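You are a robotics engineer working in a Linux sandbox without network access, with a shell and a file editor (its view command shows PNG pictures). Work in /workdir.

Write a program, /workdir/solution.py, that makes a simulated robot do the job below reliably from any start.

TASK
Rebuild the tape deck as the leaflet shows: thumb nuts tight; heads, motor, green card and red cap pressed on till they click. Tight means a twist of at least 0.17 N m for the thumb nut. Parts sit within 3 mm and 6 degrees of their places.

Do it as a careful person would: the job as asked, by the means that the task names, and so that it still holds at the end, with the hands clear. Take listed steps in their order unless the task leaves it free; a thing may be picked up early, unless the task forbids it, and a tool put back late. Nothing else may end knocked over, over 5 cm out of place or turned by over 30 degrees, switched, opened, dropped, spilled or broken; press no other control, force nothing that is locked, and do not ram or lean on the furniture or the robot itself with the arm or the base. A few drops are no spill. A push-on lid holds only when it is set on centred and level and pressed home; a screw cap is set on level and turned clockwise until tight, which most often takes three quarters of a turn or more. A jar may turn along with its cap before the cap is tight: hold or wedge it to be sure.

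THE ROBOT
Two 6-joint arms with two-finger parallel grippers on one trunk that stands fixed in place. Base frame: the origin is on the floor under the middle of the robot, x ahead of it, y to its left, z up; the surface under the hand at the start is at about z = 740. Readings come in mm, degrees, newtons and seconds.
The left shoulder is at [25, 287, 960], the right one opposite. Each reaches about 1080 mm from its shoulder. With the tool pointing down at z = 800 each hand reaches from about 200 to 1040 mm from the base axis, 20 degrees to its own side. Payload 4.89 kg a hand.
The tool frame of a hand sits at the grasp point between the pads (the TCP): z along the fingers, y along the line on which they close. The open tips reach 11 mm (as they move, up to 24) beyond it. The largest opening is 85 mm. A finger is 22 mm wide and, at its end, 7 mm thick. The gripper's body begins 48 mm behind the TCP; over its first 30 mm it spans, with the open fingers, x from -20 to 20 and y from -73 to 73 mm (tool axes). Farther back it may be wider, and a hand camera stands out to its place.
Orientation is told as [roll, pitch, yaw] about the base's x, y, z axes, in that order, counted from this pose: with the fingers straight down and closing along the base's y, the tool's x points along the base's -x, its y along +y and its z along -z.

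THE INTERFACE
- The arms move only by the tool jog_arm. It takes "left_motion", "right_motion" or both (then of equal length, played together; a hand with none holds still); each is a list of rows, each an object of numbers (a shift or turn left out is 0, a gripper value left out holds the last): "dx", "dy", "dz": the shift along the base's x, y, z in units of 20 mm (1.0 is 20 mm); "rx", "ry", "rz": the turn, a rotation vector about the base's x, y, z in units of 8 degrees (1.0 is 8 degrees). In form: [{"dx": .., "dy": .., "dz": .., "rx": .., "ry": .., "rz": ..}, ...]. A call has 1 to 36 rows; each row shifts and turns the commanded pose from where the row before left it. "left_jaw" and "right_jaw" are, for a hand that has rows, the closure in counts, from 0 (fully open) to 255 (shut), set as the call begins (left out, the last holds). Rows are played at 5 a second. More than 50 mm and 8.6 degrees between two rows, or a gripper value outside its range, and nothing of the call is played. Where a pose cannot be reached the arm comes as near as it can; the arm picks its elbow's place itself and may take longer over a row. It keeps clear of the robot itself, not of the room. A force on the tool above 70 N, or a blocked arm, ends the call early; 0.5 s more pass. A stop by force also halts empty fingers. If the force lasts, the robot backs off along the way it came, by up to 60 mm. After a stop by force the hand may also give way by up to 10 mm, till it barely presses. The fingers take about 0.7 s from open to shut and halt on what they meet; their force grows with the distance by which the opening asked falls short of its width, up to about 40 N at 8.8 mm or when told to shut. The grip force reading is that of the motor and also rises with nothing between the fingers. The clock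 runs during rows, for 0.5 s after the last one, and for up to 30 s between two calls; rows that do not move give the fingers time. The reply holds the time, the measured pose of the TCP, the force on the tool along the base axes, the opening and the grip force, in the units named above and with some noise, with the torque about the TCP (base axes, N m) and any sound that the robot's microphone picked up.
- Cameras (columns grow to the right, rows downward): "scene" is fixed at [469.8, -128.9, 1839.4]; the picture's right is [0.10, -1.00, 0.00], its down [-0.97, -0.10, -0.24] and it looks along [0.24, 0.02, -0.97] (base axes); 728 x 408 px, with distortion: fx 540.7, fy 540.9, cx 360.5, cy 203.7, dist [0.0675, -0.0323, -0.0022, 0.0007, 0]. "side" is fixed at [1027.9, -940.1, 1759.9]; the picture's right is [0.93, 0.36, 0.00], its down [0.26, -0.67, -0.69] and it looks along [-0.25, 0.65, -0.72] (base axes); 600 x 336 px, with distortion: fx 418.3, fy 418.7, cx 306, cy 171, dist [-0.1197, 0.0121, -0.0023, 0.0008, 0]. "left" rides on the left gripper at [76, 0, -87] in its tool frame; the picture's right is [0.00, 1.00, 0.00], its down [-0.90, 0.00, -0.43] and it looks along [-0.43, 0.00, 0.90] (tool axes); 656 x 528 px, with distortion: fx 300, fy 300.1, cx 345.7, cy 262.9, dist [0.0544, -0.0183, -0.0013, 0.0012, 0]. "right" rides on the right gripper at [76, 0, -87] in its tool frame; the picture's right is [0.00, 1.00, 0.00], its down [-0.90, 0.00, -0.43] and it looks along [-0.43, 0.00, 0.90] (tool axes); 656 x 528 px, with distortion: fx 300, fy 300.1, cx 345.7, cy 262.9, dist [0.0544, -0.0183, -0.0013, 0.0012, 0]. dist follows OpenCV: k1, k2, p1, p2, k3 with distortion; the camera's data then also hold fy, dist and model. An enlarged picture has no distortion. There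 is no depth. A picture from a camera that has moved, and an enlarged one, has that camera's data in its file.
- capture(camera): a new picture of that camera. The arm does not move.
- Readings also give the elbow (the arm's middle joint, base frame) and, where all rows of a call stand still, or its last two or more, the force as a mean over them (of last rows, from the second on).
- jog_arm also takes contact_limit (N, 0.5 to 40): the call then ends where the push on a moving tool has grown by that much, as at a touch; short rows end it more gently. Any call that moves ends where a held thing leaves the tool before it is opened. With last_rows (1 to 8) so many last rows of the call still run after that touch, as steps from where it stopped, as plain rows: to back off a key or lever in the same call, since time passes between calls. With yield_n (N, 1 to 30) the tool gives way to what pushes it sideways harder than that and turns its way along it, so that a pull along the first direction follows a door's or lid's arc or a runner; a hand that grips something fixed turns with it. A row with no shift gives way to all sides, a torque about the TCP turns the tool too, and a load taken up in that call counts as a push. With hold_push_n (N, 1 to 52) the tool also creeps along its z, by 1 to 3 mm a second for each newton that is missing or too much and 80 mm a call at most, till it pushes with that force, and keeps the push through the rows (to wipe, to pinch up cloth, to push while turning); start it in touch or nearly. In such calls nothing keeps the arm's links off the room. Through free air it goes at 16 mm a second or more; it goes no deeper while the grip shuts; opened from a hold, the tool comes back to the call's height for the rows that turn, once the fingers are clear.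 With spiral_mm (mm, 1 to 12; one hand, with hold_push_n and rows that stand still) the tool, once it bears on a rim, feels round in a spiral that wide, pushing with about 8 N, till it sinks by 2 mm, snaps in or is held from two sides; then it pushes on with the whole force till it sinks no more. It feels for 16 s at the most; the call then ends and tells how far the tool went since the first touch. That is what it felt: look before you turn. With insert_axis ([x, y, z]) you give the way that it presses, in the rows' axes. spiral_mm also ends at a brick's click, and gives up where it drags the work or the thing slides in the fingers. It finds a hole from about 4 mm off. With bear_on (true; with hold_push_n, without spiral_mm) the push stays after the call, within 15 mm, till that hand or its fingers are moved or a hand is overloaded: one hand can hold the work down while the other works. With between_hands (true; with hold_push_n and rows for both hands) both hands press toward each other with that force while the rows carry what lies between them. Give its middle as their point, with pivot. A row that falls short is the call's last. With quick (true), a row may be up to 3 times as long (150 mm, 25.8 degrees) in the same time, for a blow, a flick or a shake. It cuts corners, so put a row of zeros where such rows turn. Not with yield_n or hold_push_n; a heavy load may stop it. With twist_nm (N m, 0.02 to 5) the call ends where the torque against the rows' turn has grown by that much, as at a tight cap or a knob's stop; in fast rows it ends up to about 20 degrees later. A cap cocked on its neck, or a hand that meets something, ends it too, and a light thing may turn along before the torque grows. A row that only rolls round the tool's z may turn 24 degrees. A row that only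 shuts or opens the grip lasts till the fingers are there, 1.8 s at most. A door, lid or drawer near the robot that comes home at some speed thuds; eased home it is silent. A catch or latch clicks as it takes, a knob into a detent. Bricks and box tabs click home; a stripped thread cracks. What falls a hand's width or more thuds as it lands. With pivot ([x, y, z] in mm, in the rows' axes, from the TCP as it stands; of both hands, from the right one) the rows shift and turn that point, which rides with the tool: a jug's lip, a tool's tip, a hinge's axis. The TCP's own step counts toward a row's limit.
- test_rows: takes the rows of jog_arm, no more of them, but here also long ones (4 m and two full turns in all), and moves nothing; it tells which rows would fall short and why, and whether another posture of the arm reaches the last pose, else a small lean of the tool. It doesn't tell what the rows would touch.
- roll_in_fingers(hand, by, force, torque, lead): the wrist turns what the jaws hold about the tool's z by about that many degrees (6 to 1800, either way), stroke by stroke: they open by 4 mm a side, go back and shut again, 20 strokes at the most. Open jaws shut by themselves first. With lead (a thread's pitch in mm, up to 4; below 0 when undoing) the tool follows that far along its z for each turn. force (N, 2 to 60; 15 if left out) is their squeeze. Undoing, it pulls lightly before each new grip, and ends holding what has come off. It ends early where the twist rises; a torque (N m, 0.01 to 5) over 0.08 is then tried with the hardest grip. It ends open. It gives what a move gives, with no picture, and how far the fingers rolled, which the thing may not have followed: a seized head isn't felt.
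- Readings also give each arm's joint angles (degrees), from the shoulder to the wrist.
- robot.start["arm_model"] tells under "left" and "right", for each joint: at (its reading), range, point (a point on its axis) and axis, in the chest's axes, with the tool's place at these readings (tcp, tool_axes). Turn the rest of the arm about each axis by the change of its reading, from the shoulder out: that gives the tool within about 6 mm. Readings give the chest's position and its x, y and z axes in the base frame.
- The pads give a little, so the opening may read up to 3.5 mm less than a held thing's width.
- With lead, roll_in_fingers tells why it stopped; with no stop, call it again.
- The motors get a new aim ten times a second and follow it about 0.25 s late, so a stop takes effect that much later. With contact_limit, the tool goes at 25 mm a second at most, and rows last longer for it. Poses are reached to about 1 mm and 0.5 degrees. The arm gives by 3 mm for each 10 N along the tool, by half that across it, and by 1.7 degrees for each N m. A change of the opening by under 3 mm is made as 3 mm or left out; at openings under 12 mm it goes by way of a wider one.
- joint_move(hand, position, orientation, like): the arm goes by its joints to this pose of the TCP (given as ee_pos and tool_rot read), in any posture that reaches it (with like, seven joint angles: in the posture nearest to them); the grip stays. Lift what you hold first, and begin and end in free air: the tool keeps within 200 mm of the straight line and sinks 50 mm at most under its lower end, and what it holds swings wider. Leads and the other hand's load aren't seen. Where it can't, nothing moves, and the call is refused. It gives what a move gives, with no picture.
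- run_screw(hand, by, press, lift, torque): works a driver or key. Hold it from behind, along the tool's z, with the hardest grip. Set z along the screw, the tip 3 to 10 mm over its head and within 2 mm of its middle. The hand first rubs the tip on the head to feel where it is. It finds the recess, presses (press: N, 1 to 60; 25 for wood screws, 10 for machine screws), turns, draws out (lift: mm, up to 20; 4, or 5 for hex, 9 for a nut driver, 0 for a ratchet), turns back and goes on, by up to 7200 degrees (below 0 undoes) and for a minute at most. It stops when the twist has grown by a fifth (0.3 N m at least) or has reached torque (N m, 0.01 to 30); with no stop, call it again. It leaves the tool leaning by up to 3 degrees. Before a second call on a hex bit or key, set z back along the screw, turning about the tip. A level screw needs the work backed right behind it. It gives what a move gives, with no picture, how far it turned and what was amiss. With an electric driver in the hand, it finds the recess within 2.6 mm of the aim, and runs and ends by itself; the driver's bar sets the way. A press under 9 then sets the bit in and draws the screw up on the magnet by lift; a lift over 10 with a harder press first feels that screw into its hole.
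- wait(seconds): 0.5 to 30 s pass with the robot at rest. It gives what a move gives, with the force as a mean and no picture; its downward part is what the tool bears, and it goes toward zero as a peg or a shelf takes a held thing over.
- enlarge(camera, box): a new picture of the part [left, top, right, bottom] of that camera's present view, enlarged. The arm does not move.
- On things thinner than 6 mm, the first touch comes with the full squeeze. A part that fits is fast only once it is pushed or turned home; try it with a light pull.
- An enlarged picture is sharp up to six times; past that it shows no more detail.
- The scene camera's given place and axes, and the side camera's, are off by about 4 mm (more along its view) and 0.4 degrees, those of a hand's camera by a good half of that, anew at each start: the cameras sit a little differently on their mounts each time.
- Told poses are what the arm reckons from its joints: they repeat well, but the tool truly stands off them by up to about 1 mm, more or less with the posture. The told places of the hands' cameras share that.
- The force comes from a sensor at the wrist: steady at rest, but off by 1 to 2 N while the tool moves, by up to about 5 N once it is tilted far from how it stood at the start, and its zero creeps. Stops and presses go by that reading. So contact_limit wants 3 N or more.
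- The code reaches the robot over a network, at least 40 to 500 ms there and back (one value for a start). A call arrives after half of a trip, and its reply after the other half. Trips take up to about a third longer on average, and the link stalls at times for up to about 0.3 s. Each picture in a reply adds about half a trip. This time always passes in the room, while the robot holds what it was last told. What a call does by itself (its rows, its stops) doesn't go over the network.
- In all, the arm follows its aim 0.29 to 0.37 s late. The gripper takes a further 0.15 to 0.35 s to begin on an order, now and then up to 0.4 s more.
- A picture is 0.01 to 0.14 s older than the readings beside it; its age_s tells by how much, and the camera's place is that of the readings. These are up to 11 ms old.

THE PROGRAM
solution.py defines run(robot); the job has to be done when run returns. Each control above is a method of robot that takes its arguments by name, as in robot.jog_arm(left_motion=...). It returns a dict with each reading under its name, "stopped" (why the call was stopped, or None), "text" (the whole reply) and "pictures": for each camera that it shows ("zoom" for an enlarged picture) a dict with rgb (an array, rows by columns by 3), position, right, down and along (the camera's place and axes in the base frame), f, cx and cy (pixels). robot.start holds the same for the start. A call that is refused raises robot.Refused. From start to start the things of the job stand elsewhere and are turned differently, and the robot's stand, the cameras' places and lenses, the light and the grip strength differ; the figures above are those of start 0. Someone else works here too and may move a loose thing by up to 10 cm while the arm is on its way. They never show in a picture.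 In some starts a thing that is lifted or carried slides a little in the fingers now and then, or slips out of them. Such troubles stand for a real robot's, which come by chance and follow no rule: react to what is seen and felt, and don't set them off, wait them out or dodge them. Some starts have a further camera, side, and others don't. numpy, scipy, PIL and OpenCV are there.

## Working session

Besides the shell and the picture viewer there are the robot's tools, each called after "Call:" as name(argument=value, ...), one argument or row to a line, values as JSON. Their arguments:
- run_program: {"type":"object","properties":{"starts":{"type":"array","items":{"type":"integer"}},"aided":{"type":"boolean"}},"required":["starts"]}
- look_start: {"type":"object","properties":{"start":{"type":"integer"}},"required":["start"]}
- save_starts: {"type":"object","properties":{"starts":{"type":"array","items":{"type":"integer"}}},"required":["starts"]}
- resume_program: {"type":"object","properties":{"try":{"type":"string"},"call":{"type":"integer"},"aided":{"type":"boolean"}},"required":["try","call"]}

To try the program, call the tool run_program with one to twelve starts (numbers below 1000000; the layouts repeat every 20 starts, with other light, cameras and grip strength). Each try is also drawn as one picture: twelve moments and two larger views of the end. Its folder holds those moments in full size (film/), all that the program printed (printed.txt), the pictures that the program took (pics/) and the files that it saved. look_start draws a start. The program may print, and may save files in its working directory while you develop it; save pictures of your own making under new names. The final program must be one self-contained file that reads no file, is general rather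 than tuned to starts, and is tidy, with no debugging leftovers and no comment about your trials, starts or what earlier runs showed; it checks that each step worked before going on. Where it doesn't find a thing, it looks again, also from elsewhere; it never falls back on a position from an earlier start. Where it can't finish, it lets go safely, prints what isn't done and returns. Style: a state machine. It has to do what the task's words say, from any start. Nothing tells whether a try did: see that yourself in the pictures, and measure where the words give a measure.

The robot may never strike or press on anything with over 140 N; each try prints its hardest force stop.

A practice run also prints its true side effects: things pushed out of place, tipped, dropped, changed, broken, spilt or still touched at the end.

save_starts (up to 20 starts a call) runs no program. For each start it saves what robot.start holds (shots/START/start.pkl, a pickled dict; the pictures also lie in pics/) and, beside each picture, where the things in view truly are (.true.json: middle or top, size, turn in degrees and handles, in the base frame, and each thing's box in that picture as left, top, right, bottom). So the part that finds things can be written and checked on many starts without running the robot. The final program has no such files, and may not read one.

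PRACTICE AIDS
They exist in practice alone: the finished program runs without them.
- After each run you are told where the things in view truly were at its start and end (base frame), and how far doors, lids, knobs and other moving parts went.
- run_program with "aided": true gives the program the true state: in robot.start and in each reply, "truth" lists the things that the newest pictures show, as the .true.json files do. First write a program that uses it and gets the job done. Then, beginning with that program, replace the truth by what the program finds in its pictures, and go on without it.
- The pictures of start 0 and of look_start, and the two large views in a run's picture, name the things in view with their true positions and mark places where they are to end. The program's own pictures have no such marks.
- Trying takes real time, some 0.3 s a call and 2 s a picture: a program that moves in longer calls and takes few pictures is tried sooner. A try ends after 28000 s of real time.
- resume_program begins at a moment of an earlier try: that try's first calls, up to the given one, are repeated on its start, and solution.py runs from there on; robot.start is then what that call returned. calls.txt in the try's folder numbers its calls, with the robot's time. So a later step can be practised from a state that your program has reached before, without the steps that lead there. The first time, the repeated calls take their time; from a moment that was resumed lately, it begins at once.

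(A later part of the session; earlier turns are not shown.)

```bash
cd /workdir && cat src/10_base.py src/20_things.py
```

```text
"""Rebuilds the tape deck that the leaflet shows.

The hand cameras survey the table. Every thing is located by fitting the edges of a small 3-D
model to enlarged pictures. A state machine then takes the leaflet's steps in order: it finds the
part, stands it up or hands it over by way of the table if need be, measures how it sits in the
fingers, sets it on its pin, presses or screws it home and looks whether it is in place.
Lengths are in mm, angles in degrees, poses are 4 x 4 matrices in the base frame.
"""
from dataclasses import dataclass, replace
from functools import cache, cached_property
from itertools import product

import cv2
import numpy as np
from scipy.spatial.transform import Rotation

HANDS = ("left", "right")
TABLE = 740.0
PLATE = 24.0
UP = np.array([0.0, 0.0, 1.0])


# ---------------------------------------------------------------- poses

def turn(axis, degrees):
    """A pose that turns about the named axis or about a unit vector."""
    axis = np.eye(3)["xyz".index(axis)] if isinstance(axis, str) else axis
    pose = np.eye(4)
    pose[:3, :3] = cv2.Rodrigues(np.radians(degrees) * np.asarray(axis, float))[0]
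    return pose


def spin(vector):
    """A pose that turns by a rotation vector."""
    return turn(vector, 1.0)


def shift(*offset):
    pose = np.eye(4)
    pose[:3, 3] = offset
    return pose


def placed(pose, position):
    """The same orientation at another position."""
    pose = pose.copy()
    pose[:3, 3] = position
    return pose


def raised(pose, height):
    return shift(0, 0, height) @ pose


def inverse(pose):
    back = np.eye(4)
    back[:3, :3] = pose[:3, :3].T
    back[:3, 3] = -pose[:3, 3] @ pose[:3, :3]
    return back


def apply(pose, points):
    return np.asarray(points, float) @ pose[:3, :3].T + pose[:3, 3]


def rotation_between(start, end):
    """The rotation vector, in base axes, that turns one pose's axes into the other's."""
    return Rotation.from_matrix(end[:3, :3] @ start[:3, :3].T).as_rotvec(degrees=True)


def distance(a, b):
    """The level distance between two positions."""
    return float(np.hypot(a[0] - b[0], a[1] - b[1]))


def wrap(degrees):
    return (degrees + 180.0) % 360.0 - 180.0


def heading(vector):
    return float(np.degrees(np.arctan2(vector[1], vector[0])))


def lean_of(axis):
    """The rotation vector that tips the vertical over into the given unit vector."""
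    side = np.hypot(axis[0], axis[1])
    angle = np.degrees(np.arctan2(side, axis[2]))
    return np.array([-axis[1], axis[0], 0.0]) * angle / max(side, 1e-9)


FINGERS_DOWN = turn("y", 180)


def tool_pose(position, yaw, lean=0.0):
    """Fingers down, turned by yaw, their tips swung away from the camera's side by lean."""
    return placed(turn("z", yaw) @ turn("y", -lean) @ FINGERS_DOWN, position)


# ---------------------------------------------------------------- shapes

class Shape:
    """Upright cylinders (x, y, r, z0, z1) and boxes (x0, x1, y0, y1, z0, z1), with rings
    (x, y, r, z) and flat frames (given as boxes) drawn on them."""

    def __init__(self, cylinders=(), boxes=(), rings=(), frames=(), step=1.0):
        self.cylinders = np.array(cylinders, float).reshape(-1, 5)
        self.boxes = np.array(boxes, float).reshape(-1, 3, 2)
        self.step = step
        rims = [[self._circle(x, y, r, z) for z in ends] for x, y, r, *ends in cylinders]
        corners = [np.array(np.meshgrid(*box)).reshape(3, -1).T for box in self.boxes]
        self.solids = [np.vstack([rim[0] for rim in pair]) for pair in rims] + corners
        self.outline = np.vstack(self.solids)
        self.middle = (self.outline.min(0) + self.outline.max(0)) / 2
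        self.radius = float(np.linalg.norm(self.outline - self.middle, axis=1).max())
        edges = [rim for pair in rims for rim in pair] + [self._circle(*ring) for ring in rings]
        for box in (*boxes, *frames):
            edges += self._box_edges(np.reshape(box, (3, 2)))
        self._points, self._tangents = (np.vstack(part) for part in zip(*edges))

    def _circle(self, x, y, r, z):
        angle = np.linspace(0, 2 * np.pi, max(16, int(2 * np.pi * r / self.step)), endpoint=False)
        cos, sin = np.cos(angle), np.sin(angle)
        return np.c_[x + r * cos, y + r * sin, z + 0 * cos], np.c_[-sin, cos, 0 * cos]

    def _line(self, start, end):
        run = np.subtract(end, start)
        length = np.linalg.norm(run)
        count = int(length / self.step)
        share = (np.arange(count)[:, None] + 1) / (count + 1)
        return start + share * run, np.tile(run / length, (count, 1))

    def _box_edges(self, box):
        corners = np.unique(np.array(np.meshgrid(*box)).reshape(3, -1).T, axis=0)
        return [self._line(a, b) for i, a in enumerate(corners) for b in corners[:i]
                if np.count_nonzero(a != b) == 1]

    def edges(self, eye):
        """Points and tangents of the edges that are in sight from the eye."""
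        edges = [(self._points, self._tangents)]
        for x, y, r, z0, z1 in self.cylinders:
            away = np.hypot(eye[0] - x, eye[1] - y)
            if away > r and z1 - z0 > 2 * self.step:
                towards = np.arctan2(eye[1] - y, eye[0] - x)
                for angle in towards + np.array([-1, 1]) * np.arccos(r / away):
                    side = x + r * np.cos(angle), y + r * np.sin(angle)
                    edges.append(self._line(np.array([*side, z0]), np.array([*side, z1])))
        points, tangents = (np.vstack(part) for part in zip(*edges))
        seen = ~self.hides(points, eye)
        return points[seen], tangents[seen]

    def hides(self, points, eye, grow=-0.12):
        """Which of the points lie behind one of the solids, seen from the eye."""
        start, ray = points[:, None], (eye - points + 1e-9)[:, None]
        low = (self.boxes[..., 0] - grow - start) / ray
        high = (self.boxes[..., 1] + grow - start) / ray
        enter, leave = np.minimum(low, high).max(2), np.maximum(low, high).min(2)
        hidden = (np.maximum(enter, 0) < leave).any(1)
        x, y, r, z0, z1 = self.cylinders.T
        dx, dy = start[..., 0] - x, start[..., 1] - y
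        a, b = ray[..., 0] ** 2 + ray[..., 1] ** 2, dx * ray[..., 0] + dy * ray[..., 1]
        root = np.sqrt(np.maximum(b * b - a * (dx * dx + dy * dy - (r + grow) ** 2), 0))
        low, high = ((z - start[..., 2]) / ray[..., 2] for z in (z0 - grow, z1 + grow))
        enter = np.maximum((-b - root) / a, np.minimum(low, high))
        leave = np.minimum((-b + root) / a, np.maximum(low, high))
        return hidden | (np.maximum(enter, 0) < leave).any(1)


def block(half_x, half_y, z0, z1, x=0.0, y=0.0):
    return x - half_x, x + half_x, y - half_y, y + half_y, z0, z1


# ---------------------------------------------------------------- the deck and its parts

def wheel(radius, thickness, hub, height, bore):
    return Shape([(0, 0, radius, 0, thickness), (0, 0, hub, thickness, height)],
                 rings=[(0, 0, bore, height), (0, 0, bore, 0)], step=max(0.8, radius / 20))


def roller(radius, height, *rings):
    return Shape([(0, 0, radius, 0, height)],
                 rings=[(0, 0, r, z) for r in rings for z in (0, height)], step=0.6)


def head(half_width, window):
    faces = [block(window, 0, 12.5, 21.8, y=y) for y in (-8, 8)]
    return Shape(boxes=[block(half_width - 0.15, 7.85, 0, 24.7)], step=0.8,
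                 frames=[block(half_width - 0.15, 7.85, 9.4, 9.4), block(4, 2.2, 0, 0), *faces])


def pin(x, y, radius, top, collar):
    return [(x, y, 5.4, 0, collar), (x, y, radius, collar, top - 1)]


# The deck's frame lies in the middle of its plate, x to the right and y towards the two posts.
DECK = Shape(
    cylinders=[*pin(-84, 18, 2, 27.3, 5), *pin(24, 18, 2, 27.3, 5), *pin(66, 20, 2.5, 32.4, 3.5),
               *pin(66, 8.5, 1.8, 23.7, 2), *pin(104, -17.3, 2.5, 19.5, 1.6),
               *pin(98, -58, 2.5, 20.5, 1.6), *pin(-66, -56, 2.5, 24.5, 1.6),
               *pin(-21, -56, 2.5, 19.5, 1.6), *pin(24, -56, 2.5, 24.5, 1.6),
               (-30, 36, 21.2, 0, 5.1), (-30, 36, 2.95, 5.1, 51),
               (110, 22, 13.4, 0, 1.1), (110, 22, 2.9, 1.1, 7.5),
               (-119, 82, 6, 0, 34.8), (-119, 82, 2.95, 34.8, 53),
               (119, 82, 6, 0, 34.8), (119, 82, 2.95, 34.8, 53)],
    boxes=[block(134.4, 94.4, -8, -0.6),
           block(12.4, 9.4, 0, 1.1, 34, 54), block(3.5, 1.4, 1.1, 8.2, 34, 54),
           block(8.4, 9.4, 0, 1.1, -116, -4), block(3.5, 1.4, 1.1, 8.2, -116, -4),
           block(21.4, 7.4, 0, 1.1, -98, 50), block(15, 1.1, 1.1, 6.8, -98, 50)],
    step=2.0)

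# The leaflet's frame lies on the table under its lower edge; the sheet leans back along x.
LEAFLET = Shape(boxes=[(x, x + 6, -213, 213, 0, 17 + 1.74 * x) for x in range(0, 144, 6)]
                + [(144, 300, -213, 213, 0, 268)],
                step=50.0)

FALLEN, ON_ITS_SIDE = turn("x", 90), turn("y", 90)


@dataclass(eq=False)
class Kind:
    """A kind of part. Its frame lies in the middle of its foot, with z up as it is mounted."""
    name: str
    shape: Shape
    colour: tuple = ()      # its tint against the table (see View.tints), and the share of it so tinted
    widths: tuple = ()      # between the pads: one if it is round, else along x and along y
    hold: float = 0.0       # the height of the fingertips when it is held from above
    rests: tuple = ()       # the ways it may lie, other than upright
    off_centre: float = 0.0  # how far from its middle it is held, towards the camera's side

    @property
    def waist(self):
        return self.shape.middle[2]

    @property
    def round(self):
        return len(self.widths) == 1

    def resting(self, rest, spot, yaw, floor=TABLE):
        """Its pose when it lies so, with its middle over the spot."""
        pose = turn("z", yaw) @ rest
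        middle, lowest = apply(pose, self.shape.middle), apply(pose, self.shape.outline)[:, 2].min()
        return placed(pose, (spot[0] - middle[0], spot[1] - middle[1], floor - lowest))


DULL_DRUM = Kind("dull drum half", wheel(30.8, 14, 11.7, 24, 3.3), (0.29, 0.14, -0.05, 0.55), (23.4,), 15.5)
SHINY_DRUM = Kind("shiny drum half", wheel(30.8, 14, 19, 23, 3.3), (-0.41, -0.25, -0.17, 0.25), (38,), 15.2)
NUT = Kind("thumb nut", Shape([(0, 0, 6, 0, 5), (0, 0, 12.3, 5, 14)], rings=[(0, 0, 3.35, 14)]),
           (0.45, -0.25, 0.3, 0.6), (25,), 3, (FALLEN,))
PINCH_ROLLER = Kind("pinch roller", roller(8.5, 21.9, 2.9, 5), (0.24, 0.12, -0.85, 0.3), (17,), 6, (FALLEN,))
GUIDE_ROLLER = Kind("guide roller", roller(6.5, 20.7, 2.33), (0.27, 0.03, 0.2, 0.5), (13,), 6, (FALLEN,))
AUDIO_HEAD = Kind("audio head", head(11, 6.5), (0.48, 0.56, -0.55, 0.4), (22, 16), 10, (FALLEN, ON_ITS_SIDE))
ERASE_HEAD = Kind("erase head", head(7, 4.3), (0.85, -0.6, -0.2, 0.5), (14, 16), 10, (FALLEN, ON_ITS_SIDE))
CAP = Kind("red cap", roller(6.45, 10.2), (1.2, 0.06, -0.7, 0.5), (13,), 2, (FALLEN,))
CARD = Kind("green card", Shape(
    boxes=[block(19.8, 5.9, 0, 8.1), block(19, 0.8, 8.1, 29.3), block(9.8, 4, 13.5, 26.4),
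           block(2.5, 2, 16, 24.9, -14.5), block(2.5, 2, 16, 24.9, 14.5)]),
    (-0.36, -0.24, -0.28, 0.13), (40, 8), 17, (turn("x", 95),))
MOTOR = Kind("motor", Shape([(0, 0, 12.1, 0, 26), (0, 0, 4.5, 29.2, 32.7)],
                            rings=[(0, 0, 3.2, 0), (0, 0, 12.1, 8.8)]),
             (0.28, 0.08, 0.06, 0.5), (24.2,), 10, (FALLEN,))
BLACK_REEL = Kind("black reel table", wheel(23.8, 5, 8.4, 21, 2.83), (0.26, 0.22, -0.88, 0.7), (17,), 7)
WHITE_REEL = Kind("white reel table", wheel(23.8, 5, 8.4, 21, 2.83), (0.29, 0.14, 0.47, 0.7), (17,), 7)
IDLER = Kind("idler gear", wheel(18.8, 5, 7.05, 16, 2.83), (0.52, -0.9, 0.1, 0.6), (14,), 6.5)
SMALL_GEAR = Kind("small gear", wheel(12.7, 5, 6.4, 16, 2.83), (-0.12, 0.78, -0.49, 0.6), (13,), 6.5)
CAM_GEAR = Kind("large cam gear", wheel(25.7, 5, 8, 17, 2.83), (0.25, 0.19, 0.0, 0.7), (16,), 6.5)
BAR = Kind("bridge bar", Shape(boxes=[block(129.7, 8.8, 0, 9)], step=2.0,
                               rings=[(x, 0, r, 9) for x in (-119, 119) for r in (3.4, 4.2)]),
           (0.26, 0.2, -0.42, 0.5), (260, 18), 1.5, off_centre=25)


@dataclass(eq=False)
class Step:
    """One part of the leaflet, and where on the deck it belongs."""
    kind: Kind
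    place: tuple            # of its foot
    pin_top: float
    fastening: str = ""

    @property
    def hover(self):
        """How far above its place the part is held for a look at both."""
        return 72 - self.place[2]


STEPS = (
    Step(DULL_DRUM, (-30, 36, 5.1), 52), Step(SHINY_DRUM, (-30, 36, 19.1), 52),
    Step(NUT, (-30, 36, 42.1), 52, "screw"),
    Step(PINCH_ROLLER, (66, 20, 3.5), 32.4),
    Step(GUIDE_ROLLER, (-84, 18, 5), 27.3), Step(GUIDE_ROLLER, (24, 18, 5), 27.3),
    Step(AUDIO_HEAD, (34, 54, 1.1), 8.2, "press"), Step(ERASE_HEAD, (-116, -4, 1.1), 8.2, "press"),
    Step(CAP, (66, 20, 26), 32.4, "press"),
    Step(CARD, (-98, 50, 1.1), 6.8, "press"), Step(MOTOR, (110, 22, 1.1), 7.5, "press"),
    Step(BLACK_REEL, (24, -56, 1.6), 24.5), Step(IDLER, (-21, -56, 1.6), 19.5),
    Step(WHITE_REEL, (-66, -56, 1.6), 24.5),
    Step(SMALL_GEAR, (104, -17.3, 1.6), 19.5), Step(CAM_GEAR, (98, -58, 1.6), 20.5),
    Step(BAR, (0, 82, 35), 54),
    Step(NUT, (-119, 82, 44), 54, "screw"), Step(NUT, (119, 82, 44), 54, "screw"),
)
KINDS = tuple(dict.fromkeys(step.kind for step in STEPS))
```

```bash
cd /workdir && cat src/30_vision.py src/40_scene.py
```

```text
# ---------------------------------------------------------------- seeing

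TABLE_TINT = (-0.24, -0.26)


def disc(radius):
    return cv2.getStructuringElement(cv2.MORPH_ELLIPSE, (2 * int(radius) + 1,) * 2)


def fingertip(opening):
    """How far the tips reach beyond the TCP."""
    return float(np.interp(opening, [0, 18, 31, 45, 58, 72, 85],
                           [23.4, 23.2, 22.6, 21.0, 18.7, 14.9, 10.2]))


def gripper_boxes(opening):
    """The fingers, their links and the palm, in the tool's frame."""
    tip, gap = fingertip(opening), opening / 2
    boxes = [(-20, 20, -45, 45, -95, -48)]
    for half, y0, y1, z0, z1 in ((11, gap, gap + 7, tip - 37.5, tip),
                                 (9, gap + 7, gap + 13.5, tip - 40, tip - 5.5),
                                 (19, gap, gap + 34, tip - 62, tip - 38),
                                 (19, min(gap, 20), 76, -95, tip - 62)):
        boxes += [(-half, half, y0, y1, z0, z1), (-half, half, -y1, -y0, z0, z1)]
    return boxes


class View:
    """An enlarged picture from a hand's camera, with the hand as it stood."""

    def __init__(self, picture, tool, mount, opening):
        self.rgb = np.asarray(picture["rgb"], np.float32)
        self.image = cv2.GaussianBlur(np.sqrt(self.rgb + 4), (0, 0), 0.8)
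        self.size = np.array(self.rgb.shape[1::-1])
        self.focal = picture["f"]
        self.centre = np.array([picture["cx"], picture["cy"]])
        self.tool = tool
        self.gripper = Shape(boxes=gripper_boxes(opening), step=20.0)
        self._tinted = {}
        self.mount_on(mount)

    def mount_on(self, mount):
        self.camera = self.tool @ mount
        self.eye = self.camera[:3, 3]
        self._responses = {}

    def project(self, points):
        """Pixels of points in the base frame, and their depths."""
        local = (points - self.eye) @ self.camera[:3, :3]
        depth = np.maximum(local[..., 2], 1e-3)
        return local[..., :2] / depth[..., None] * self.focal + self.centre, depth

    def ray(self, pixel):
        return self.camera[:3, :3] @ np.append((pixel - self.centre) / self.focal, 1.0)

    def inside(self, pixels, border=3):
        return ((pixels > border) & (pixels < self.size - 1 - border)).all(-1)

    def unblocked(self, points, others=()):
        """Which points neither the gripper nor the other (shape, pose) pairs hide."""
        free = np.ones(len(points), bool)
        for shape, pose in ((self.gripper, self.tool), *others):
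            back = inverse(pose)
            free &= ~shape.hides(apply(back, points), apply(back, self.eye), 0.6)
        return free

    def per_mm(self, point):
        """Pixels to the millimetre at the point."""
        return self.focal / float(self.project(point)[1])

    @cached_property
    def tints(self):
        """Each pixel's log red / green, log blue / green and log green, less the table's there."""
        red, green, blue = cv2.split(np.log(cv2.GaussianBlur(self.rgb, (0, 0), 1.2) + 6))
        tints = np.dstack([red - green, blue - green, green])
        sample = tints[4::8, 4::8]
        table = (np.abs(sample[..., :2] - TABLE_TINT) < 0.13).all(2)
        usual = np.float32(np.median(sample[table], 0) if table.sum() > 80 else (*TABLE_TINT, 4.5))
        table = np.float32((np.abs(sample - usual) < (0.08, 0.08, 0.7)).all(2))
        light = (cv2.GaussianBlur(table * (sample[..., 2] - usual[2]), (0, 0), 7)
                 / (cv2.GaussianBlur(table, (0, 0), 7) + 0.02))
        tints[..., 2] -= cv2.resize(light, tuple(self.size))
        return tints - usual

    @cached_property
    def foreign(self):
        """The pixels that do not show the bare table."""
        mask = np.hypot(self.tints[..., 0], self.tints[..., 1]) > 0.11
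        return cv2.morphologyEx(mask.astype(np.uint8), cv2.MORPH_CLOSE, disc(2)) > 0

    def tinted(self, tint):
        """The pixels that may show a thing of this tint; a bright thing may be lost in glare."""
        if tint not in self._tinted:
            red, blue = np.abs(tint[:2])
            room = np.array([0.07 + 0.2 * red, 0.08 + 0.25 * blue, 0.3 + 1.5 * np.hypot(tint[0] - 0.27, tint[1] - 0.16)])
            mask = cv2.inRange(self.tints, tuple(tint - room), tuple(tint + room)) > 0
            self._tinted[tint] = mask | (self.rgb[..., 0] > 232) if tint[2] > 0.05 else mask
        return self._tinted[tint]

    def silhouette(self, *placements, grow=0):
        """The pixels that the (shape, pose) pairs cover."""
        mask = np.zeros(self.size[::-1], np.uint8)
        for shape, pose in placements:
            for solid in shape.solids:
                pixels, depth = self.project(apply(pose, solid))
                if (depth > 5).sum() > 2:
                    cv2.fillConvexPoly(mask, cv2.convexHull(pixels[depth > 5].round().astype(np.int32)), 1)
        return (cv2.dilate(mask, disc(grow)) if grow else mask) > 0

    def edges(self, shape, pose, others=()):
        """The shape's edge points in sight: places, pixels, normals in the picture, depths."""
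        points, tangents = shape.edges(apply(inverse(pose), self.eye))
        points, ahead = apply(pose, points), apply(pose, points + 0.1 * tangents)
        pixels, depth = self.project(points)
        along = self.project(ahead)[0] - pixels
        length = np.linalg.norm(along, axis=1) + 1e-9
        keep = self.inside(pixels) & (length * depth > 0.03 * self.focal)
        keep[keep] = self.unblocked(points[keep], others)
        normals = np.c_[-along[:, 1], along[:, 0]] / length[:, None]
        return points[keep], pixels[keep], normals[keep], depth[keep]

    def nearest_edges(self, pixels, normals, reach):
        """Along each normal, the offset and the contrast of the likeliest edge within reach."""
        offsets = np.arange(-reach - 2, reach + 3.0)
        tangents = np.c_[-normals[:, 1], normals[:, 0]]
        profile = 0
        for aside in (-1.5, 0.0, 1.5):
            at = (pixels + aside * tangents)[:, None] + offsets[:, None] * normals[:, None]
            profile = profile + cv2.remap(self.image, at.astype(np.float32), None, cv2.INTER_LINEAR,
                                          borderMode=cv2.BORDER_REPLICATE) / 3
        slope = np.linalg.norm(profile[:, 2:] - profile[:, :-2], axis=2)
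        offsets, inner = offsets[2:-2], slope[:, 1:-1]
        peaks = inner * ((inner >= slope[:, 2:]) & (inner > slope[:, :-2]))
        best = (np.sqrt(peaks) * np.exp(-0.5 * (offsets / (0.6 * reach)) ** 2)).argmax(1)
        row = np.arange(len(best))
        before, top, after = (slope[row, best + i] for i in range(3))
        fine = 0.5 * (before - after) / np.minimum(before - 2 * top + after, -1e-6)
        return offsets[best] + np.clip(fine, -0.5, 0.5), peaks[row, best]

    def responses(self, scale):
        """For eight directions, how much each pixel of the scaled picture looks like an edge."""
        if scale not in self._responses:
            small = cv2.resize(self.image, None, fx=scale, fy=scale, interpolation=cv2.INTER_AREA)
            dx, dy = (cv2.Sobel(small, -1, *order, scale=0.25) for order in ((1, 0), (0, 1)))
            slopes = [np.linalg.norm(dx * np.cos(angle) + dy * np.sin(angle), axis=2)
                      for angle in np.arange(8) * np.pi / 8]
            clear = [np.maximum(slopes[i] - slopes[(i + 4) % 8] - 0.1, 0) for i in range(8)]
            self._responses[scale] = np.array([cv2.GaussianBlur(c / (c + 0.6), (0, 0), 0.8)
                                               for c in clear])
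        return self._responses[scale]


def scan(view, shape, pose, reach, normal=UP, others=(), grain=0.7):
    """Slides the shape over the plane with this normal; returns the best score and its pose."""
    middle = apply(pose, shape.middle)
    centre, depth = view.project(middle)
    scale = min(1.0, float(np.ceil(10 * depth / (view.focal * grain))) / 10)
    _, pixels, normals, _ = view.edges(shape, pose, others)
    if len(pixels) < 12:
        return 0.0, pose
    span = max(1, int(reach * view.focal / depth * scale))
    responses = view.responses(scale)
    columns, rows = np.round((pixels + 0.5) * scale - 0.5).astype(int).T
    sectors = np.round(np.arctan2(normals[:, 1], normals[:, 0]) * 8 / np.pi).astype(int) % 8
    every = max(1, len(pixels) // 160)
    steps = np.arange(-span, span + 1)
    rows = np.clip(rows[::every, None] + steps, 0, responses.shape[1] - 1)
    columns = np.clip(columns[::every, None] + steps, 0, responses.shape[2] - 1)
    scores = responses[sectors[::every, None, None], rows[:, :, None], columns[:, None]].mean(0)
    row, column = np.unravel_index(scores.argmax(), scores.shape)
    ray = view.ray(centre + np.array([steps[column], steps[row]]) / scale)
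    found = view.eye + ray * ((middle - view.eye) @ normal) / (ray @ normal)
    return float(scores.max()), shift(*(found - middle)) @ pose


def edge_equations(view, shape, pose, reach, others):
    """For each edge point that has a match: its place, the direction in which a move shows in
    the picture, how far the match lies that way (mm) and a weight."""
    points, pixels, normals, depth = view.edges(shape, pose, others)
    if not len(points):
        return points, points, depth, depth
    per_mm = view.focal / depth
    offsets, contrast = view.nearest_edges(pixels, normals, max(3, int(reach * np.median(per_mm))))
    inward = -((pixels - view.centre) * normals).sum(1) / view.focal
    directions = np.c_[normals, inward] @ view.camera[:3, :3].T
    return points, directions, offsets / per_mm, np.clip((contrast - 0.2) / 0.6, 0, 1)


def twist_rows(points, directions, frame):
    """How a shift and a turn, along and about the frame's axes, show at the edge points."""
    arms = np.radians(np.cross(points - frame[:3, 3], directions))
    return np.c_[directions @ frame[:3, :3], arms @ frame[:3, :3]]


def twisted(frame, twist):
    """The move, in the base frame, that a shift and a turn in the given frame amount to."""
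    return frame @ placed(spin(twist[3:]), twist[:3]) @ inverse(frame)


def solve_robustly(rows, errors, weights, reach, spread, gone):
    """The step that best meets the edges; spread tells how far from its start each value may go."""
    stiffness = (1.0 / np.maximum(spread, 1e-4)) ** 2
    step = np.zeros(len(stiffness))
    for _ in range(6):
        trust = weights / (1 + ((errors - rows @ step) / (0.3 * reach)) ** 2)
        step = np.linalg.solve(rows.T @ (rows * trust[:, None]) + np.diag(stiffness),
                               rows.T @ (trust * errors) - stiffness * gone)
    return step


def fit(views, shape, pose, spread, axes=np.eye(4), others=(), reaches=(2, 1.4, 1, 0.7, 0.7)):
    """Moves the shape, along and about the given axes, onto the edges in the pictures."""
    gone = np.zeros(6)
    for reach in reaches:
        frame = placed(axes, apply(pose, shape.middle))
        matches = [edge_equations(view, shape, pose, reach, others) for view in views]
        points, directions, errors, weights = (np.concatenate(part) for part in zip(*matches))
        step = solve_robustly(twist_rows(points, directions, frame), errors, weights, reach,
                              np.array(spread, float), gone)
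        gone += step
        pose = twisted(frame, step) @ pose
    return pose


def support(views, shape, pose, others=(), tolerance=0.5):
    """The share of the shape's edges in sight that the pictures bear out."""
    matches = [edge_equations(view, shape, pose, 2 * tolerance, others) for view in views]
    _, _, errors, weights = (np.concatenate(part) for part in zip(*matches))
    return float((weights * (np.abs(errors) < tolerance)).sum() / max(len(errors), 30))


def calibrate(views, mount, deck):
    """Finds how the camera truly sits on the hand, from pictures of the deck from all round."""
    spread = np.array([20, 20, 0.05, 0.02, 0.02, 5, 3, 3, 3, 0.3, 0.3, 0.3])
    gone = np.zeros(12)
    for reach in (5, 4, 3, 2, 1.4, 1, 0.7, 0.7):
        frame, equations = placed(np.eye(4), deck[:3, 3]), []
        for view in views:
            points, directions, errors, weights = edge_equations(view, DECK, deck, reach, ())
            equations.append((np.c_[twist_rows(points, directions, frame),
                                    -twist_rows(points, directions, view.camera)], errors, weights))
        step = solve_robustly(*(np.concatenate(part) for part in zip(*equations)), reach, spread, gone)
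        gone += step
        deck = twisted(frame, step[:6]) @ deck
        mount = mount @ twisted(np.eye(4), step[6:])
        for view in views:
            view.mount_on(mount)
    return mount, deck


# ---------------------------------------------------------------- the scene

GRID_CORNER, GRID_SIZE = np.array([200.0, -800.0]), (1100, 1600)
LEVEL = (20, 20, 1e-4, 1e-4, 1e-4, 20)


class Trouble(Exception):
    """Something did not go as planned."""


@dataclass(eq=False)
class Thing:
    kind: Kind
    pose: np.ndarray

    @property
    def middle(self):
        return apply(self.pose, self.kind.shape.middle)

    @property
    def upright(self):
        return self.pose[2, 2] > 0.95


def placements(things):
    return [(thing.kind.shape, thing.pose) for thing in things]


def from_above(view, mask, height):
    """A mask of the view, cast on the level grid of 1 mm cells at this height."""
    lens = np.array([[view.focal, 0, view.centre[0]], [0, view.focal, view.centre[1]], [0, 0, 1]])
    plane = np.c_[[0, 1, 0], [1, 0, 0], (*GRID_CORNER, height) - view.eye]
    return cv2.warpPerspective(mask.astype(np.uint8), lens @ view.camera[:3, :3].T @ plane, GRID_SIZE[::-1],
                               flags=cv2.INTER_NEAREST | cv2.WARP_INVERSE_MAP) > 0


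def chart(views, height, known=()):
    """The cells that some view shows, and those of them that some view shows as bare table."""
    seen, bare = np.zeros((2, *GRID_SIZE), bool)
    for view in views:
        clear = ~view.silhouette((view.gripper, view.tool), *known, grow=5 * view.focal / (view.eye[2] - TABLE))
        seen |= from_above(view, clear, height)
        bare |= from_above(view, clear & ~view.foreign, height)
    return seen, bare


def patches(mask, smallest):
    """The outlines, in the base frame, of the mask's patches of at least this area."""
    outlines = cv2.findContours(mask.astype(np.uint8), cv2.RETR_EXTERNAL, cv2.CHAIN_APPROX_NONE)[0]
    return [np.float32(outline[:, 0, ::-1] + GRID_CORNER) for outline in outlines
            if cv2.contourArea(outline) >= smallest]


def cells(points):
    """Points of the base frame as the corners of a polygon on the grid."""
    return (np.asarray(points)[:, :2] - GRID_CORNER)[:, ::-1].round().astype(np.int32)


def rectangle(outline):
    """The middle, the length, the width and the heading of the rectangle round an outline."""
    middle, (length, width), yaw = cv2.minAreaRect(outline)
    return (middle, length, width, yaw) if length > width else (middle, width, length, yaw + 90)


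def best_view(views, points, others=(), share=0.8):
    """The view that shows the points best, if any shows that share of them."""
    middle = points.mean(0)
    shown = [(view.inside(view.project(points)[0]) & view.unblocked(points, others)).mean() for view in views]
    sharp = [view.focal * (view.eye[2] - middle[2]) / np.sum((view.eye - middle) ** 2) for view in views]
    best = int(np.argmax(np.power(shown, 4) * sharp))
    return views[best] if shown[best] >= share else None


def likeness(view, kind, pose, others, covered):
    """How well the picture bears out such a part there, from 0 to about 1: by its edges, by its
    colour, and by the table showing round it but not through it."""
    per_mm = view.per_mm(apply(pose, kind.shape.middle))
    body = view.silhouette((kind.shape, pose))
    away = cv2.distanceTransform((~body).astype(np.uint8), cv2.DIST_L2, 3)
    rim, body = (away > 2) & (away < 3 + 2 * per_mm) & ~covered, body & ~covered
    if not body.any():
        return 0.0
    outline = view.foreign[body].mean() - (view.foreign[rim].mean() if rim.any() else 0)
    colour = min(1.0, view.tinted(kind.colour[:3])[body].mean() / kind.colour[3])
    edges = support([view], kind.shape, pose, others, max(0.5, 1.2 / per_mm))
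    return float(np.sqrt(colour) * (outline + edges) / 2)


class Patch:
    """Something on the table, in a coarse picture that is 1 on it, -1 on the bare table and 0
    where the view is blocked."""

    def __init__(self, view, outline, covered):
        self.view = view
        self.spot, self.length, _, self.direction = rectangle(outline)
        middle = np.array([*self.spot, TABLE + 8])
        self.scale = 1 / view.per_mm(middle)
        self.size = int(2 * self.length + 50)
        self.corner = view.project(middle)[0] - self.size / 2 / self.scale
        self.picture = self.crop(np.where(covered, 0, np.where(view.foreign, 1, -1)))
        own = np.zeros(self.picture.shape, np.uint8)
        cv2.fillPoly(own, [self.pixels(np.c_[outline, np.full(len(outline), middle[2])]).astype(np.int32)], 1)
        self.own = cv2.dilate(own, disc(4)) > 0

    def crop(self, image):
        return cv2.warpAffine(np.float32(image), np.c_[np.eye(2), -self.corner] * self.scale, (self.size,) * 2)

    def pixels(self, points):
        return (self.view.project(points)[0] - self.corner) * self.scale

    def match(self, shape, pose):
        """Slides the shape's silhouette over the patch; returns the best score and its pose."""
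        solids = [self.pixels(apply(pose, solid)) for solid in shape.solids]
        low, high = np.vstack(solids).min(0) - 6, np.vstack(solids).max(0) + 7
        body = np.zeros((high - low)[::-1].astype(int), np.uint8)
        if max(body.shape) > self.size:
            return -1.0, pose
        for solid in solids:
            cv2.fillConvexPoly(body, cv2.convexHull(np.int32((solid - low - 0.5) * 8 + 4)), 1, shift=3)
        rim = cv2.dilate(body, disc(5)) - cv2.dilate(body, disc(2))
        scores = cv2.matchTemplate(np.where(self.own, self.picture, np.minimum(self.picture, 0)),
                                   np.float32(body / body.sum() - rim / rim.sum()) / 2, cv2.TM_CCORR)
        _, score, _, at = cv2.minMaxLoc(scores)
        middle = apply(pose, shape.middle)
        ray = self.view.ray(self.view.project(middle)[0] + (at - low) / self.scale)
        return score, shift(*(self.view.eye + ray * (middle[2] - self.view.eye[2]) / ray[2] - middle)) @ pose

    def guesses(self, kind):
        """The poses in which such a part would best make this patch."""
        extent = np.ptp(kind.shape.outline, axis=0)
        tinted = self.crop(self.view.tinted(kind.colour[:3]))[self.own].sum()
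        if extent[0] > 1.8 * self.length + 10 or tinted < 0.2 * kind.colour[3] * extent[0] * extent[1]:
            return []
        guesses = []
        for rest in (np.eye(4), *kind.rests):
            yaws = range(0, 360, 10) if rest[2, 2] < 0.5 else [0] if kind.round else range(0, 180, 10)
            matches = [self.match(kind.shape, kind.resting(rest, self.spot, yaw))
                       for yaw in ([self.direction] if kind is BAR else yaws)]
            peaks = [(score, kind, pose) for i, (score, pose) in enumerate(matches)
                     if score >= max(matches[(i + near) % len(matches)][0] for near in range(-3, 4))]
            guesses += sorted(peaks, key=lambda peak: -peak[0])[:4]
        return guesses


def recognise(view, outline, others, covered):
    """The likeliest part that lies within the outline, and its likeness."""
    patch = Patch(view, outline, covered)
    guesses = sorted((guess for kind in KINDS for guess in patch.guesses(kind)), key=lambda guess: -guess[0])
    best = 0.0, None
    for match, kind, pose in guesses:
        if match > guesses[0][0] - 0.25:
            pose = fit([view], kind.shape, pose, LEVEL, others=others)
            score = likeness(view, kind, pose, others, covered)
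            if score > best[0]:
                best = score, Thing(kind, pose)
    return best


class Scene:
    """What is known of the table: the deck, the leaflet, the mounted and the loose things."""

    def __init__(self, views):
        _, bare = chart(views, TABLE + 4)
        outlines = patches(cv2.morphologyEx(bare.astype(np.uint8), cv2.MORPH_OPEN, disc(8)), 20000)
        if not outlines:
            raise Trouble("the table is not in sight")
        table = np.zeros(GRID_SIZE, np.uint8)
        cv2.fillConvexPoly(table, cv2.convexHull(cells(np.vstack(outlines))), 1)
        self.table = cv2.erode(table, disc(4)) > 0
        self.deck = self._find_deck(views)
        self.leaflet = self._find_leaflet(views)
        self.mounted = {}
        self.loose = []

    def _large_patches(self, views, height):
        seen, bare = chart(views, height)
        solid = cv2.morphologyEx((self.table & seen & ~bare).astype(np.uint8), cv2.MORPH_CLOSE, disc(4))
        return [rectangle(outline) for outline in patches(cv2.morphologyEx(solid, cv2.MORPH_OPEN, disc(40)), 1)]

    def _find_deck(self, views):
        guesses = []
        for middle, length, width, yaw in self._large_patches(views, TABLE + PLATE - 2):
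            if abs(length - 270) < 30 and abs(width - 190) < 30:
                for flip in (0, 180):
                    pose = placed(turn("z", yaw + flip), (*middle, TABLE + PLATE))
                    near = sorted(views, key=lambda view: distance(view.eye, middle))[:6]
                    guesses.append((np.mean([support([view], DECK, fit([view], DECK, pose, LEVEL, reaches=(6, 4, 2)),
                                                     tolerance=1.2) for view in near]), pose))
        if not guesses:
            raise Trouble("the chassis is not in sight")
        return max(guesses, key=lambda guess: guess[0])[1]

    def _find_leaflet(self, views):
        for middle, length, width, yaw in self._large_patches(views, TABLE + 4):
            if length > 350:
                back = turn("z", yaw + (90 if np.sin(np.radians(yaw)) < 0 else -90))
                return placed(back, (*middle, TABLE)) @ shift(-width / 2, 0, 0)
        raise Trouble("the leaflet is not in sight")

    def fixtures(self):
        """The (shape, pose) pairs of the deck, of what is mounted on it and of the leaflet."""
        mounted = [(step.kind.shape, self.deck @ pose) for step, pose in self.mounted.items()]
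        return [(DECK, self.deck), *mounted, (LEAFLET, self.leaflet)]

    def notice(self, views, held=()):
        """Renews the loose things wherever these views show the table."""
        fixtures = self.fixtures()[:-1] + list(held)
        self.loose = [thing for thing in self.loose
                      if not best_view(views, apply(thing.pose, thing.kind.shape.outline), fixtures)]
        seen, bare = chart(views, TABLE + 8, [(LEAFLET, self.leaflet), *fixtures, *placements(self.loose)])
        unknown = cv2.morphologyEx((self.table & seen & ~bare).astype(np.uint8), cv2.MORPH_CLOSE, disc(2))
        for outline in patches(cv2.morphologyEx(unknown, cv2.MORPH_OPEN, disc(2)), 40):
            spot, radius = cv2.minEnclosingCircle(outline)
            around = np.c_[spot + 1.2 * (outline - spot), np.full(len(outline), TABLE + 8)]
            view = best_view(views, around[::len(around) // 12], fixtures, 0.5)
            if view:
                covered = view.silhouette((view.gripper, view.tool), *fixtures, grow=3)
                score, thing = recognise(view, outline, fixtures, covered)
                thing = thing if score > 0.45 else Thing(Kind("unknown", roller(radius, 25)), shift(*spot, TABLE))
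                thing.score = score
                self.loose.append(thing)
```

```bash
cd /workdir && cat src/50_arm.py src/60_plan.py
```

```text
# ---------------------------------------------------------------- the arms

JAW_OPENINGS = (0, 8.8, 18.4, 31.3, 45.2, 58.5, 72.4, 85.3)
JAW_COUNTS = (255, 230, 200, 160, 120, 80, 40, 0)
OPEN = 85.0
LONGEST_STRETCH = 815.0


class Link:
    """The robot, and what it has read last."""

    def __init__(self, robot):
        self.robot = robot
        self.readings = dict(robot.start)

    def call(self, control, **arguments):
        try:
            reply = getattr(self.robot, control)(**arguments)
        except self.robot.Refused as refusal:
            raise Trouble(f"{control} was refused: {refusal}") from None
        self.readings.update(reply)
        return reply


@dataclass
class Posture:
    """The arm's elbow and wrist joints, how far it is stretched and how far its hand is twisted."""
    joints: np.ndarray
    stretch: float
    azimuth: float
    twist: float


class Arm:
    def __init__(self, link, name):
        self.link, self.name = link, name
        self.side = 1 if name == "left" else -1
        self.base = np.array([60.0, 420.0 * self.side, 960.0])
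        self.lens = link.readings["pictures"][name]
        camera = shift(*self.lens["position"])
        camera[:3, :3] = np.array([self.lens[axis] for axis in ("right", "down", "along")]).T
        camera[:3, :3] = Rotation.from_matrix(camera[:3, :3]).as_matrix()
        self.mount = inverse(self.pose) @ camera
        self.parking = tool_pose((420, 650 * self.side, 1080), 0)

    def reading(self, name):
        return self.link.readings[f"{self.name}_{name}"]

    @property
    def pose(self):
        pose = shift(*self.reading("ee_pos"))
        pose[:3, :3] = Rotation.from_euler("xyz", self.reading("tool_rot"), degrees=True).as_matrix()
        return pose @ FINGERS_DOWN

    @property
    def opening(self):
        return self.reading("opening")

    def posture(self, pose):
        """How the arm stands when the tool has this pose, if it can."""
        along = pose[:3, 2]
        wrist = pose[:3, 3] - 242 * along
        away = distance(wrist, self.base)
        if away < 250:
            return None
        azimuth = np.radians(heading(wrist - self.base)) + self.side * np.arcsin(134 / away)
        ahead, aside = turn("z", np.degrees(azimuth))[:3, :2].T
        outward = np.cross(along, aside)
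        outward /= np.linalg.norm(outward)
        inner = wrist - 100 * outward + 127 * self.side * aside
        out, up = (inner - self.base) @ ahead, inner[2] - self.base[2]
        stretch = float(np.hypot(out, up))
        twist = np.degrees(np.arctan2(np.cross(outward, pose[:3, 0]) @ along, -outward @ pose[:3, 0]))
        if not 200 < stretch < LONGEST_STRETCH or abs(twist) > 170 or abs(along @ aside) > 0.9:
            return None
        rise = np.arctan2(up, out) + np.arccos((stretch ** 2 + 425 ** 2 - 392 ** 2) / (850 * stretch))
        elbow = self.base + 425 * (np.cos(rise) * ahead + np.sin(rise) * UP)
        joints = np.array([elbow, inner, wrist - 100 * outward, wrist + 15 * outward])
        return Posture(joints, stretch, float(np.degrees(azimuth)), float(twist))

    def _attitude(self, pose):
        """The tool's lean, and its yaw as counted without passing the wrist's stop."""
        lean = lean_of(-pose[:3, 2])
        facing = heading(pose[:3, 3] - 242 * pose[:3, 2] - self.base) + 12 * self.side
        return lean, facing + wrap(heading(-(spin(-lean) @ pose)[:3, 0]) - facing)

    def line(self, start, goal, pace=40.0):
        """The poses of the rows that lead straight from one pose to another."""
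        (lean, yaw), (last_lean, last_yaw) = self._attitude(start), self._attitude(goal)
        run, tip = goal[:3, 3] - start[:3, 3], last_lean - lean
        count = int(max(np.linalg.norm(run) / pace, (np.linalg.norm(tip) + abs(last_yaw - yaw)) / 8)) + 1
        return [placed(spin(lean + share * tip) @ turn("z", yaw + share * (last_yaw - yaw)) @ FINGERS_DOWN,
                       start[:3, 3] + share * run) for share in np.arange(1, count + 1) / count]

    def jog(self, rows, **options):
        return self.link.call("jog_arm", **{f"{self.name}_motion": rows}, **options)

    def play(self, poses, **options):
        """Goes through the poses and comes to rest; returns why it was stopped, if it was."""
        rows = []
        for start, end in zip([self.pose, *poses], poses):
            step = *(end[:3, 3] - start[:3, 3]) / 20, *rotation_between(start, end) / 8
            rows.append(dict(zip(("dx", "dy", "dz", "rx", "ry", "rz"), map(float, step))))
        rows.append({})
        for first in range(0, len(rows), 36):
            stopped = self.jog(rows[first:first + 36], **options)["stopped"]
            if stopped:
                return stopped
        return None

    def move(self, goal, pace=40.0, **options):
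        """A straight move on which nothing is expected to be met."""
        stopped = self.play(self.line(self.pose, goal, pace), **options)
        if stopped:
            raise Trouble(f"the {self.name} arm was stopped: {stopped}")

    def settle(self, goal, tolerance=0.2):
        """Corrects what the joints have left of the way to the goal."""
        for _ in range(5):
            if (distance(self.pose[:3, 3], goal[:3, 3]) < tolerance
                    and np.linalg.norm(rotation_between(self.pose, goal)) < 1.5 * tolerance):
                return
            self.move(goal)

    def jaws(self, opening):
        """The option of a move that sets the fingers to this opening."""
        return {f"{self.name}_jaw": int(round(np.interp(opening, JAW_OPENINGS, JAW_COUNTS)))}

    def set_fingers(self, opening):
        self.jog([{}, {}], **self.jaws(opening))

    def enlarge(self, box):
        picture = self.link.call("enlarge", camera=self.name, box=[int(side) for side in box])
        return View(picture["pictures"]["zoom"], self.pose, self.mount, self.opening)

    def look_at(self, points):
        """An enlarged view that holds the points, as far as the camera sees them."""
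        local = apply(inverse(self.pose @ self.mount), points)
        flat = local[:, :2] / np.maximum(local[:, 2:], 20)
        size = np.array(self.lens["rgb"].shape[1::-1])
        bulge = 1 + self.lens["dist"][0] * np.minimum((flat ** 2).sum(1, keepdims=True), 1)
        pixels = np.clip(flat * bulge * self.lens["f"] + (self.lens["cx"], self.lens["cy"]), 0, size)
        half = size / 2 * np.clip((np.ptp(pixels, axis=0) / size).max(), 1 / 6, 0.95)
        middle = np.clip((pixels.min(0) + pixels.max(0)) / 2, half, size - half)
        return self.enlarge([*(middle - half), *(middle + half)])

# ---------------------------------------------------------------- planning

HOVER = 95.0
BALL = np.array([direction / np.linalg.norm(direction) for direction in np.array(
    np.meshgrid(*[(-2, -1, 0, 1, 2)] * 2, (-2, -1, 0))).reshape(3, -1).T if np.abs(direction).max() == 2])


def surface(box, step):
    """Points all over a box."""
    spans = [np.linspace(low, high, int((high - low) / step) + 2) for low, high in np.reshape(box, (3, 2))]
    points = np.array(np.meshgrid(*spans)).reshape(3, -1).T
    return points[((points == points.min(0)) | (points == points.max(0))).any(1)]


@cache
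def hand_points(opening):
    """Points all over the hand and its camera, in the tool's frame."""
    boxes = [*gripper_boxes(opening), (62, 97, -20, 20, -117, -81), (-55, -31, -16, 16, -122, -80)]
    body = [(40 * np.cos(angle), 40 * np.sin(angle), z)
            for angle in np.arange(24) * np.pi / 12 for z in range(-95, -240, -12)]
    return np.vstack([body, *(surface(box, 4 if box[5] > 0 else 7) for box in boxes)])


class Space:
    """How high things stand at each cell of the table, for telling where a hand has room."""

    def __init__(self, obstacles):
        self.heights = np.full(GRID_SIZE, TABLE, np.float32)
        solids = [apply(pose, solid) for shape, pose in obstacles for solid in shape.solids]
        for solid in sorted(solids, key=lambda solid: solid[:, 2].max()):
            cv2.fillConvexPoly(self.heights, cv2.convexHull(cells(solid)), float(solid[:, 2].max()))
        self.tight, self.wide = (cv2.dilate(self.heights, disc(margin)) for margin in (2, 7))

    def clearances(self, points):
        """How far the points are above the things, these being widened a little and a good deal."""
        at = tuple(np.clip(cells(points)[:, ::-1], 0, np.subtract(GRID_SIZE, 1)).T)
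        return (points[:, 2] - self.tight[at]).min(), (points[:, 2] - self.wide[at]).min()

    def room(self, arm, pose, opening, load=np.zeros((0, 3))):
        """The arm's posture and the clearances of arm, hand and load, or None if out of reach."""
        posture = arm.posture(pose)
        if posture is None:
            return None
        elbow, inner = posture.joints[:2]
        joints = np.vstack([posture.joints, *(inner + share * (elbow - inner) for share in (0.15, 0.3, 0.5))])
        limbs = (joints[:, None] + 52 * BALL).reshape(-1, 3)
        return posture, *self.clearances(np.vstack([apply(pose, hand_points(int(opening))), apply(pose, load), limbs]))

    def cost(self, arm, pose, opening, rise=HOVER):
        """How awkward it is to come down to this pose; infinite if that cannot be done."""
        above = arm.posture(raised(pose, rise))
        room = above and self.room(arm, pose, opening)
        if not room or room[1] < 0.7:
            return np.inf
        posture, _, wide = room
        return (2 * (wide < 0.7) + max(0, max(posture.stretch, above.stretch) - 770) / 20
                + abs(posture.twist) / 300 + max(0, abs(posture.twist) - 140) / 15)

    def route(self, arm, goal, opening, load=np.zeros((0, 3))):
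        """The rows of a free way from where the tool is to the goal."""
        start = arm.pose
        for rise in (0, 30, 70, 120, 200):
            height = max(start[2, 3], goal[2, 3]) + rise
            first, last = (raised(pose, height - pose[2, 3]) for pose in (start, goal))
            for back in (0, 120, 250):
                corners = [start, *(shift(*(back * (arm.base - pose[:3, 3]) * (1, 1, 0)
                                            / distance(arm.base, pose[:3, 3]))) @ pose for pose in (first, last)), goal]
                legs = [leg for leg in zip(corners, corners[1:]) if not np.allclose(*leg, atol=0.01)]
                rooms = (self.room(arm, pose, opening, load) for leg in legs for pose in arm.line(*leg, 12))
                if all(room and room[2] > 6 for room in rooms):
                    return [pose for leg in legs for pose in arm.line(*leg)]
        raise Trouble(f"the {arm.name} arm has no free way")


def grasp(kind, angle, swing, rest=None):
    """The tool's pose in a part's frame, closing across the part at this angle and swung away from
    its axis, and the width between the pads. rest is the part's pose, if it does not stand."""
    width = kind.widths[0 if kind.round else int(angle % 180 == 0)]
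    tool = tool_pose((0, 0, 0), angle, swing)
    across, along = tool[:3, 0], tool[:3, 2]
    if rest is None:
        slope = abs(across[2])
        edge = np.clip(2.5 / max(slope, 1e-6), 4, 11)
        tip = (kind.hold + edge * slope) * UP + (11 - edge) * across * np.sign(across[2])
    else:
        tip = kind.waist * UP + 6 * along
        for up, floor in ((UP, 0), (rest[2, :3], (kind.shape.outline @ rest[2, :3]).min())):
            tip += up * max(0, floor + 1.5 + 11 * abs(across @ up) - tip @ up)
    return placed(tool, tip - fingertip(width) * along), width


@dataclass
class Plan:
    """An arm takes a thing with the tool at pick, and sets it down with the tool at put."""
    cost: float
    arm: Arm
    thing: Thing
    width: float
    opening: float
    pick: np.ndarray
    put: np.ndarray = None
    mounts: bool = False


class Planner:
    """Finds how a loose thing gets to its place: at once, or by way of a free spot on the table."""

    def __init__(self, scene, arms, thing, step):
        self.scene, self.arms, self.thing, self.step = scene, arms, thing, step
        self.space = Space(scene.fixtures() + placements(other for other in scene.loose if other is not thing))
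        self.seats = [seat for arm in arms for seat in self._seats(arm)]

    def _angles(self):
        return range(0, 360, 15 if self.thing.kind.round else 90)

    def _seats(self, arm):
        """The ways in which this arm can hold the part at its place."""
        kind, place = self.step.kind, self.scene.deck @ shift(*self.step.place)
        for angle in self._angles():
            tool, width = grasp(kind, angle, 0)
            tool = tool @ shift(kind.off_centre, 0, 0)
            cost = self.space.cost(arm, place @ tool, width + 6, self.step.hover)
            if cost < np.inf and width < 70:
                yield Plan(cost, arm, self.thing, width, width + 6, place @ tool)

    def picks(self, arm, pose, swings):
        """The ways in which this arm can take the part from that pose, the best first."""
        kind, upright, picks = self.thing.kind, pose[2, 2] > 0.95, []
        for angle, swing in product(self._angles(), swings):
            tool, width = grasp(kind, angle, swing, None if upright else pose)
            tool = pose @ tool @ shift(kind.off_centre, 0, 0)
            if abs(tool[2, 1]) < 0.13 and tool[2, 2] < -0.4 and width < 70:
                lean = np.degrees(np.arccos(min(1.0, -tool[2, 2])))
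                for gap in (6.0, 3.5):
                    cost = self.space.cost(arm, tool, width + 2 * gap)
                    if cost < np.inf:
                        turning = np.linalg.norm(rotation_between(arm.pose, tool)) / 200
                        picks.append(Plan(cost + (6 - gap) + turning + (lean / 30) ** 2, arm, self.thing,
                                          width, width + 2 * gap, tool))
                        break
        return sorted(picks, key=lambda pick: pick.cost)

    def direct(self, pose):
        plans = [replace(pick, cost=pick.cost + seat.cost + distance(arm.pose[:3, 3], pose[:3, 3]) / 500,
                         put=seat.pick, mounts=True)
                 for arm in {seat.arm for seat in self.seats} for pick in self.picks(arm, pose, [0])
                 for seat in self.seats if seat.arm is arm and seat.width == pick.width]
        return min(plans, key=lambda plan: plan.cost, default=None)

    def _spots(self):
        """Free spots on the table, those least out of the way first."""
        free = (self.space.heights <= TABLE) & self.scene.table
        room = cv2.distanceTransform(free.astype(np.uint8), cv2.DIST_L2, 5)[::25, ::25]
        room -= self.thing.kind.shape.radius
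        spots = np.argwhere(room > 22) * 25 + GRID_CORNER
        place = apply(self.scene.deck, self.step.place)
        ways = sum(np.linalg.norm(spots - end[:2], axis=1) for end in (self.thing.middle, place))
        costs = ways / 300 + np.maximum(0, 50 - room[room > 22]) / 15
        return [(costs[i], spots[i]) for i in np.argsort(costs)]

    def _by_table(self, swings, rest, onward):
        """The best plan that sets the thing down so resting, where onward finds a next step."""
        kind, pose, best = self.thing.kind, self.thing.pose, None
        picks = {}
        for arm in self.arms:
            for pick in self.picks(arm, pose, swings):
                held = inverse(pick.pick) @ pose
                picks.setdefault((arm, *np.round(held[:3, 2], 1)), (pick, held))
        picks = sorted(picks.values(), key=lambda entry: entry[0].cost)[:8]
        for detour, spot in self._spots() if picks else ():
            if best and detour + picks[0][0].cost + 2 > best.cost:
                break
            puts = []
            for (pick, held), yaw in product(picks, range(0, 360, 30)):
                goal = kind.resting(rest, spot, yaw)
                put = goal @ inverse(held)
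                lean = np.degrees(np.arccos(min(1.0, -put[2, 2])))
                if lean < 66:
                    cost = detour + pick.cost + (lean / 30) ** 2 + self.space.cost(pick.arm, put, pick.width + 10)
                    puts.append((replace(pick, cost=cost, put=put), goal))
            for plan, goal in sorted(puts, key=lambda entry: entry[0].cost)[:2]:
                if plan.cost < (best.cost if best else np.inf) and onward(goal):
                    best = plan
        return best

    def plan(self):
        pose, standing = self.thing.pose, np.eye(4)
        if not self.seats:
            raise Trouble(f"no hand can reach the place of the {self.step.kind.name}")
        if self.thing.upright:
            plan = self.direct(pose) or self._by_table(range(-60, 61, 10), standing, self.direct)
        else:
            swings = [sign * swing for sign in (1, -1) for swing in range(25, 70, 10)]
            plan = self._by_table(swings, standing, self.direct) or self._by_table(
                range(-150, 151, 10), placed(pose, 0), lambda goal: any(self.picks(arm, goal, swings) for arm in self.arms))
        if plan is None:
            raise Trouble(f"no hand can take the {self.thing.kind.name} where it lies")
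        return plan
```

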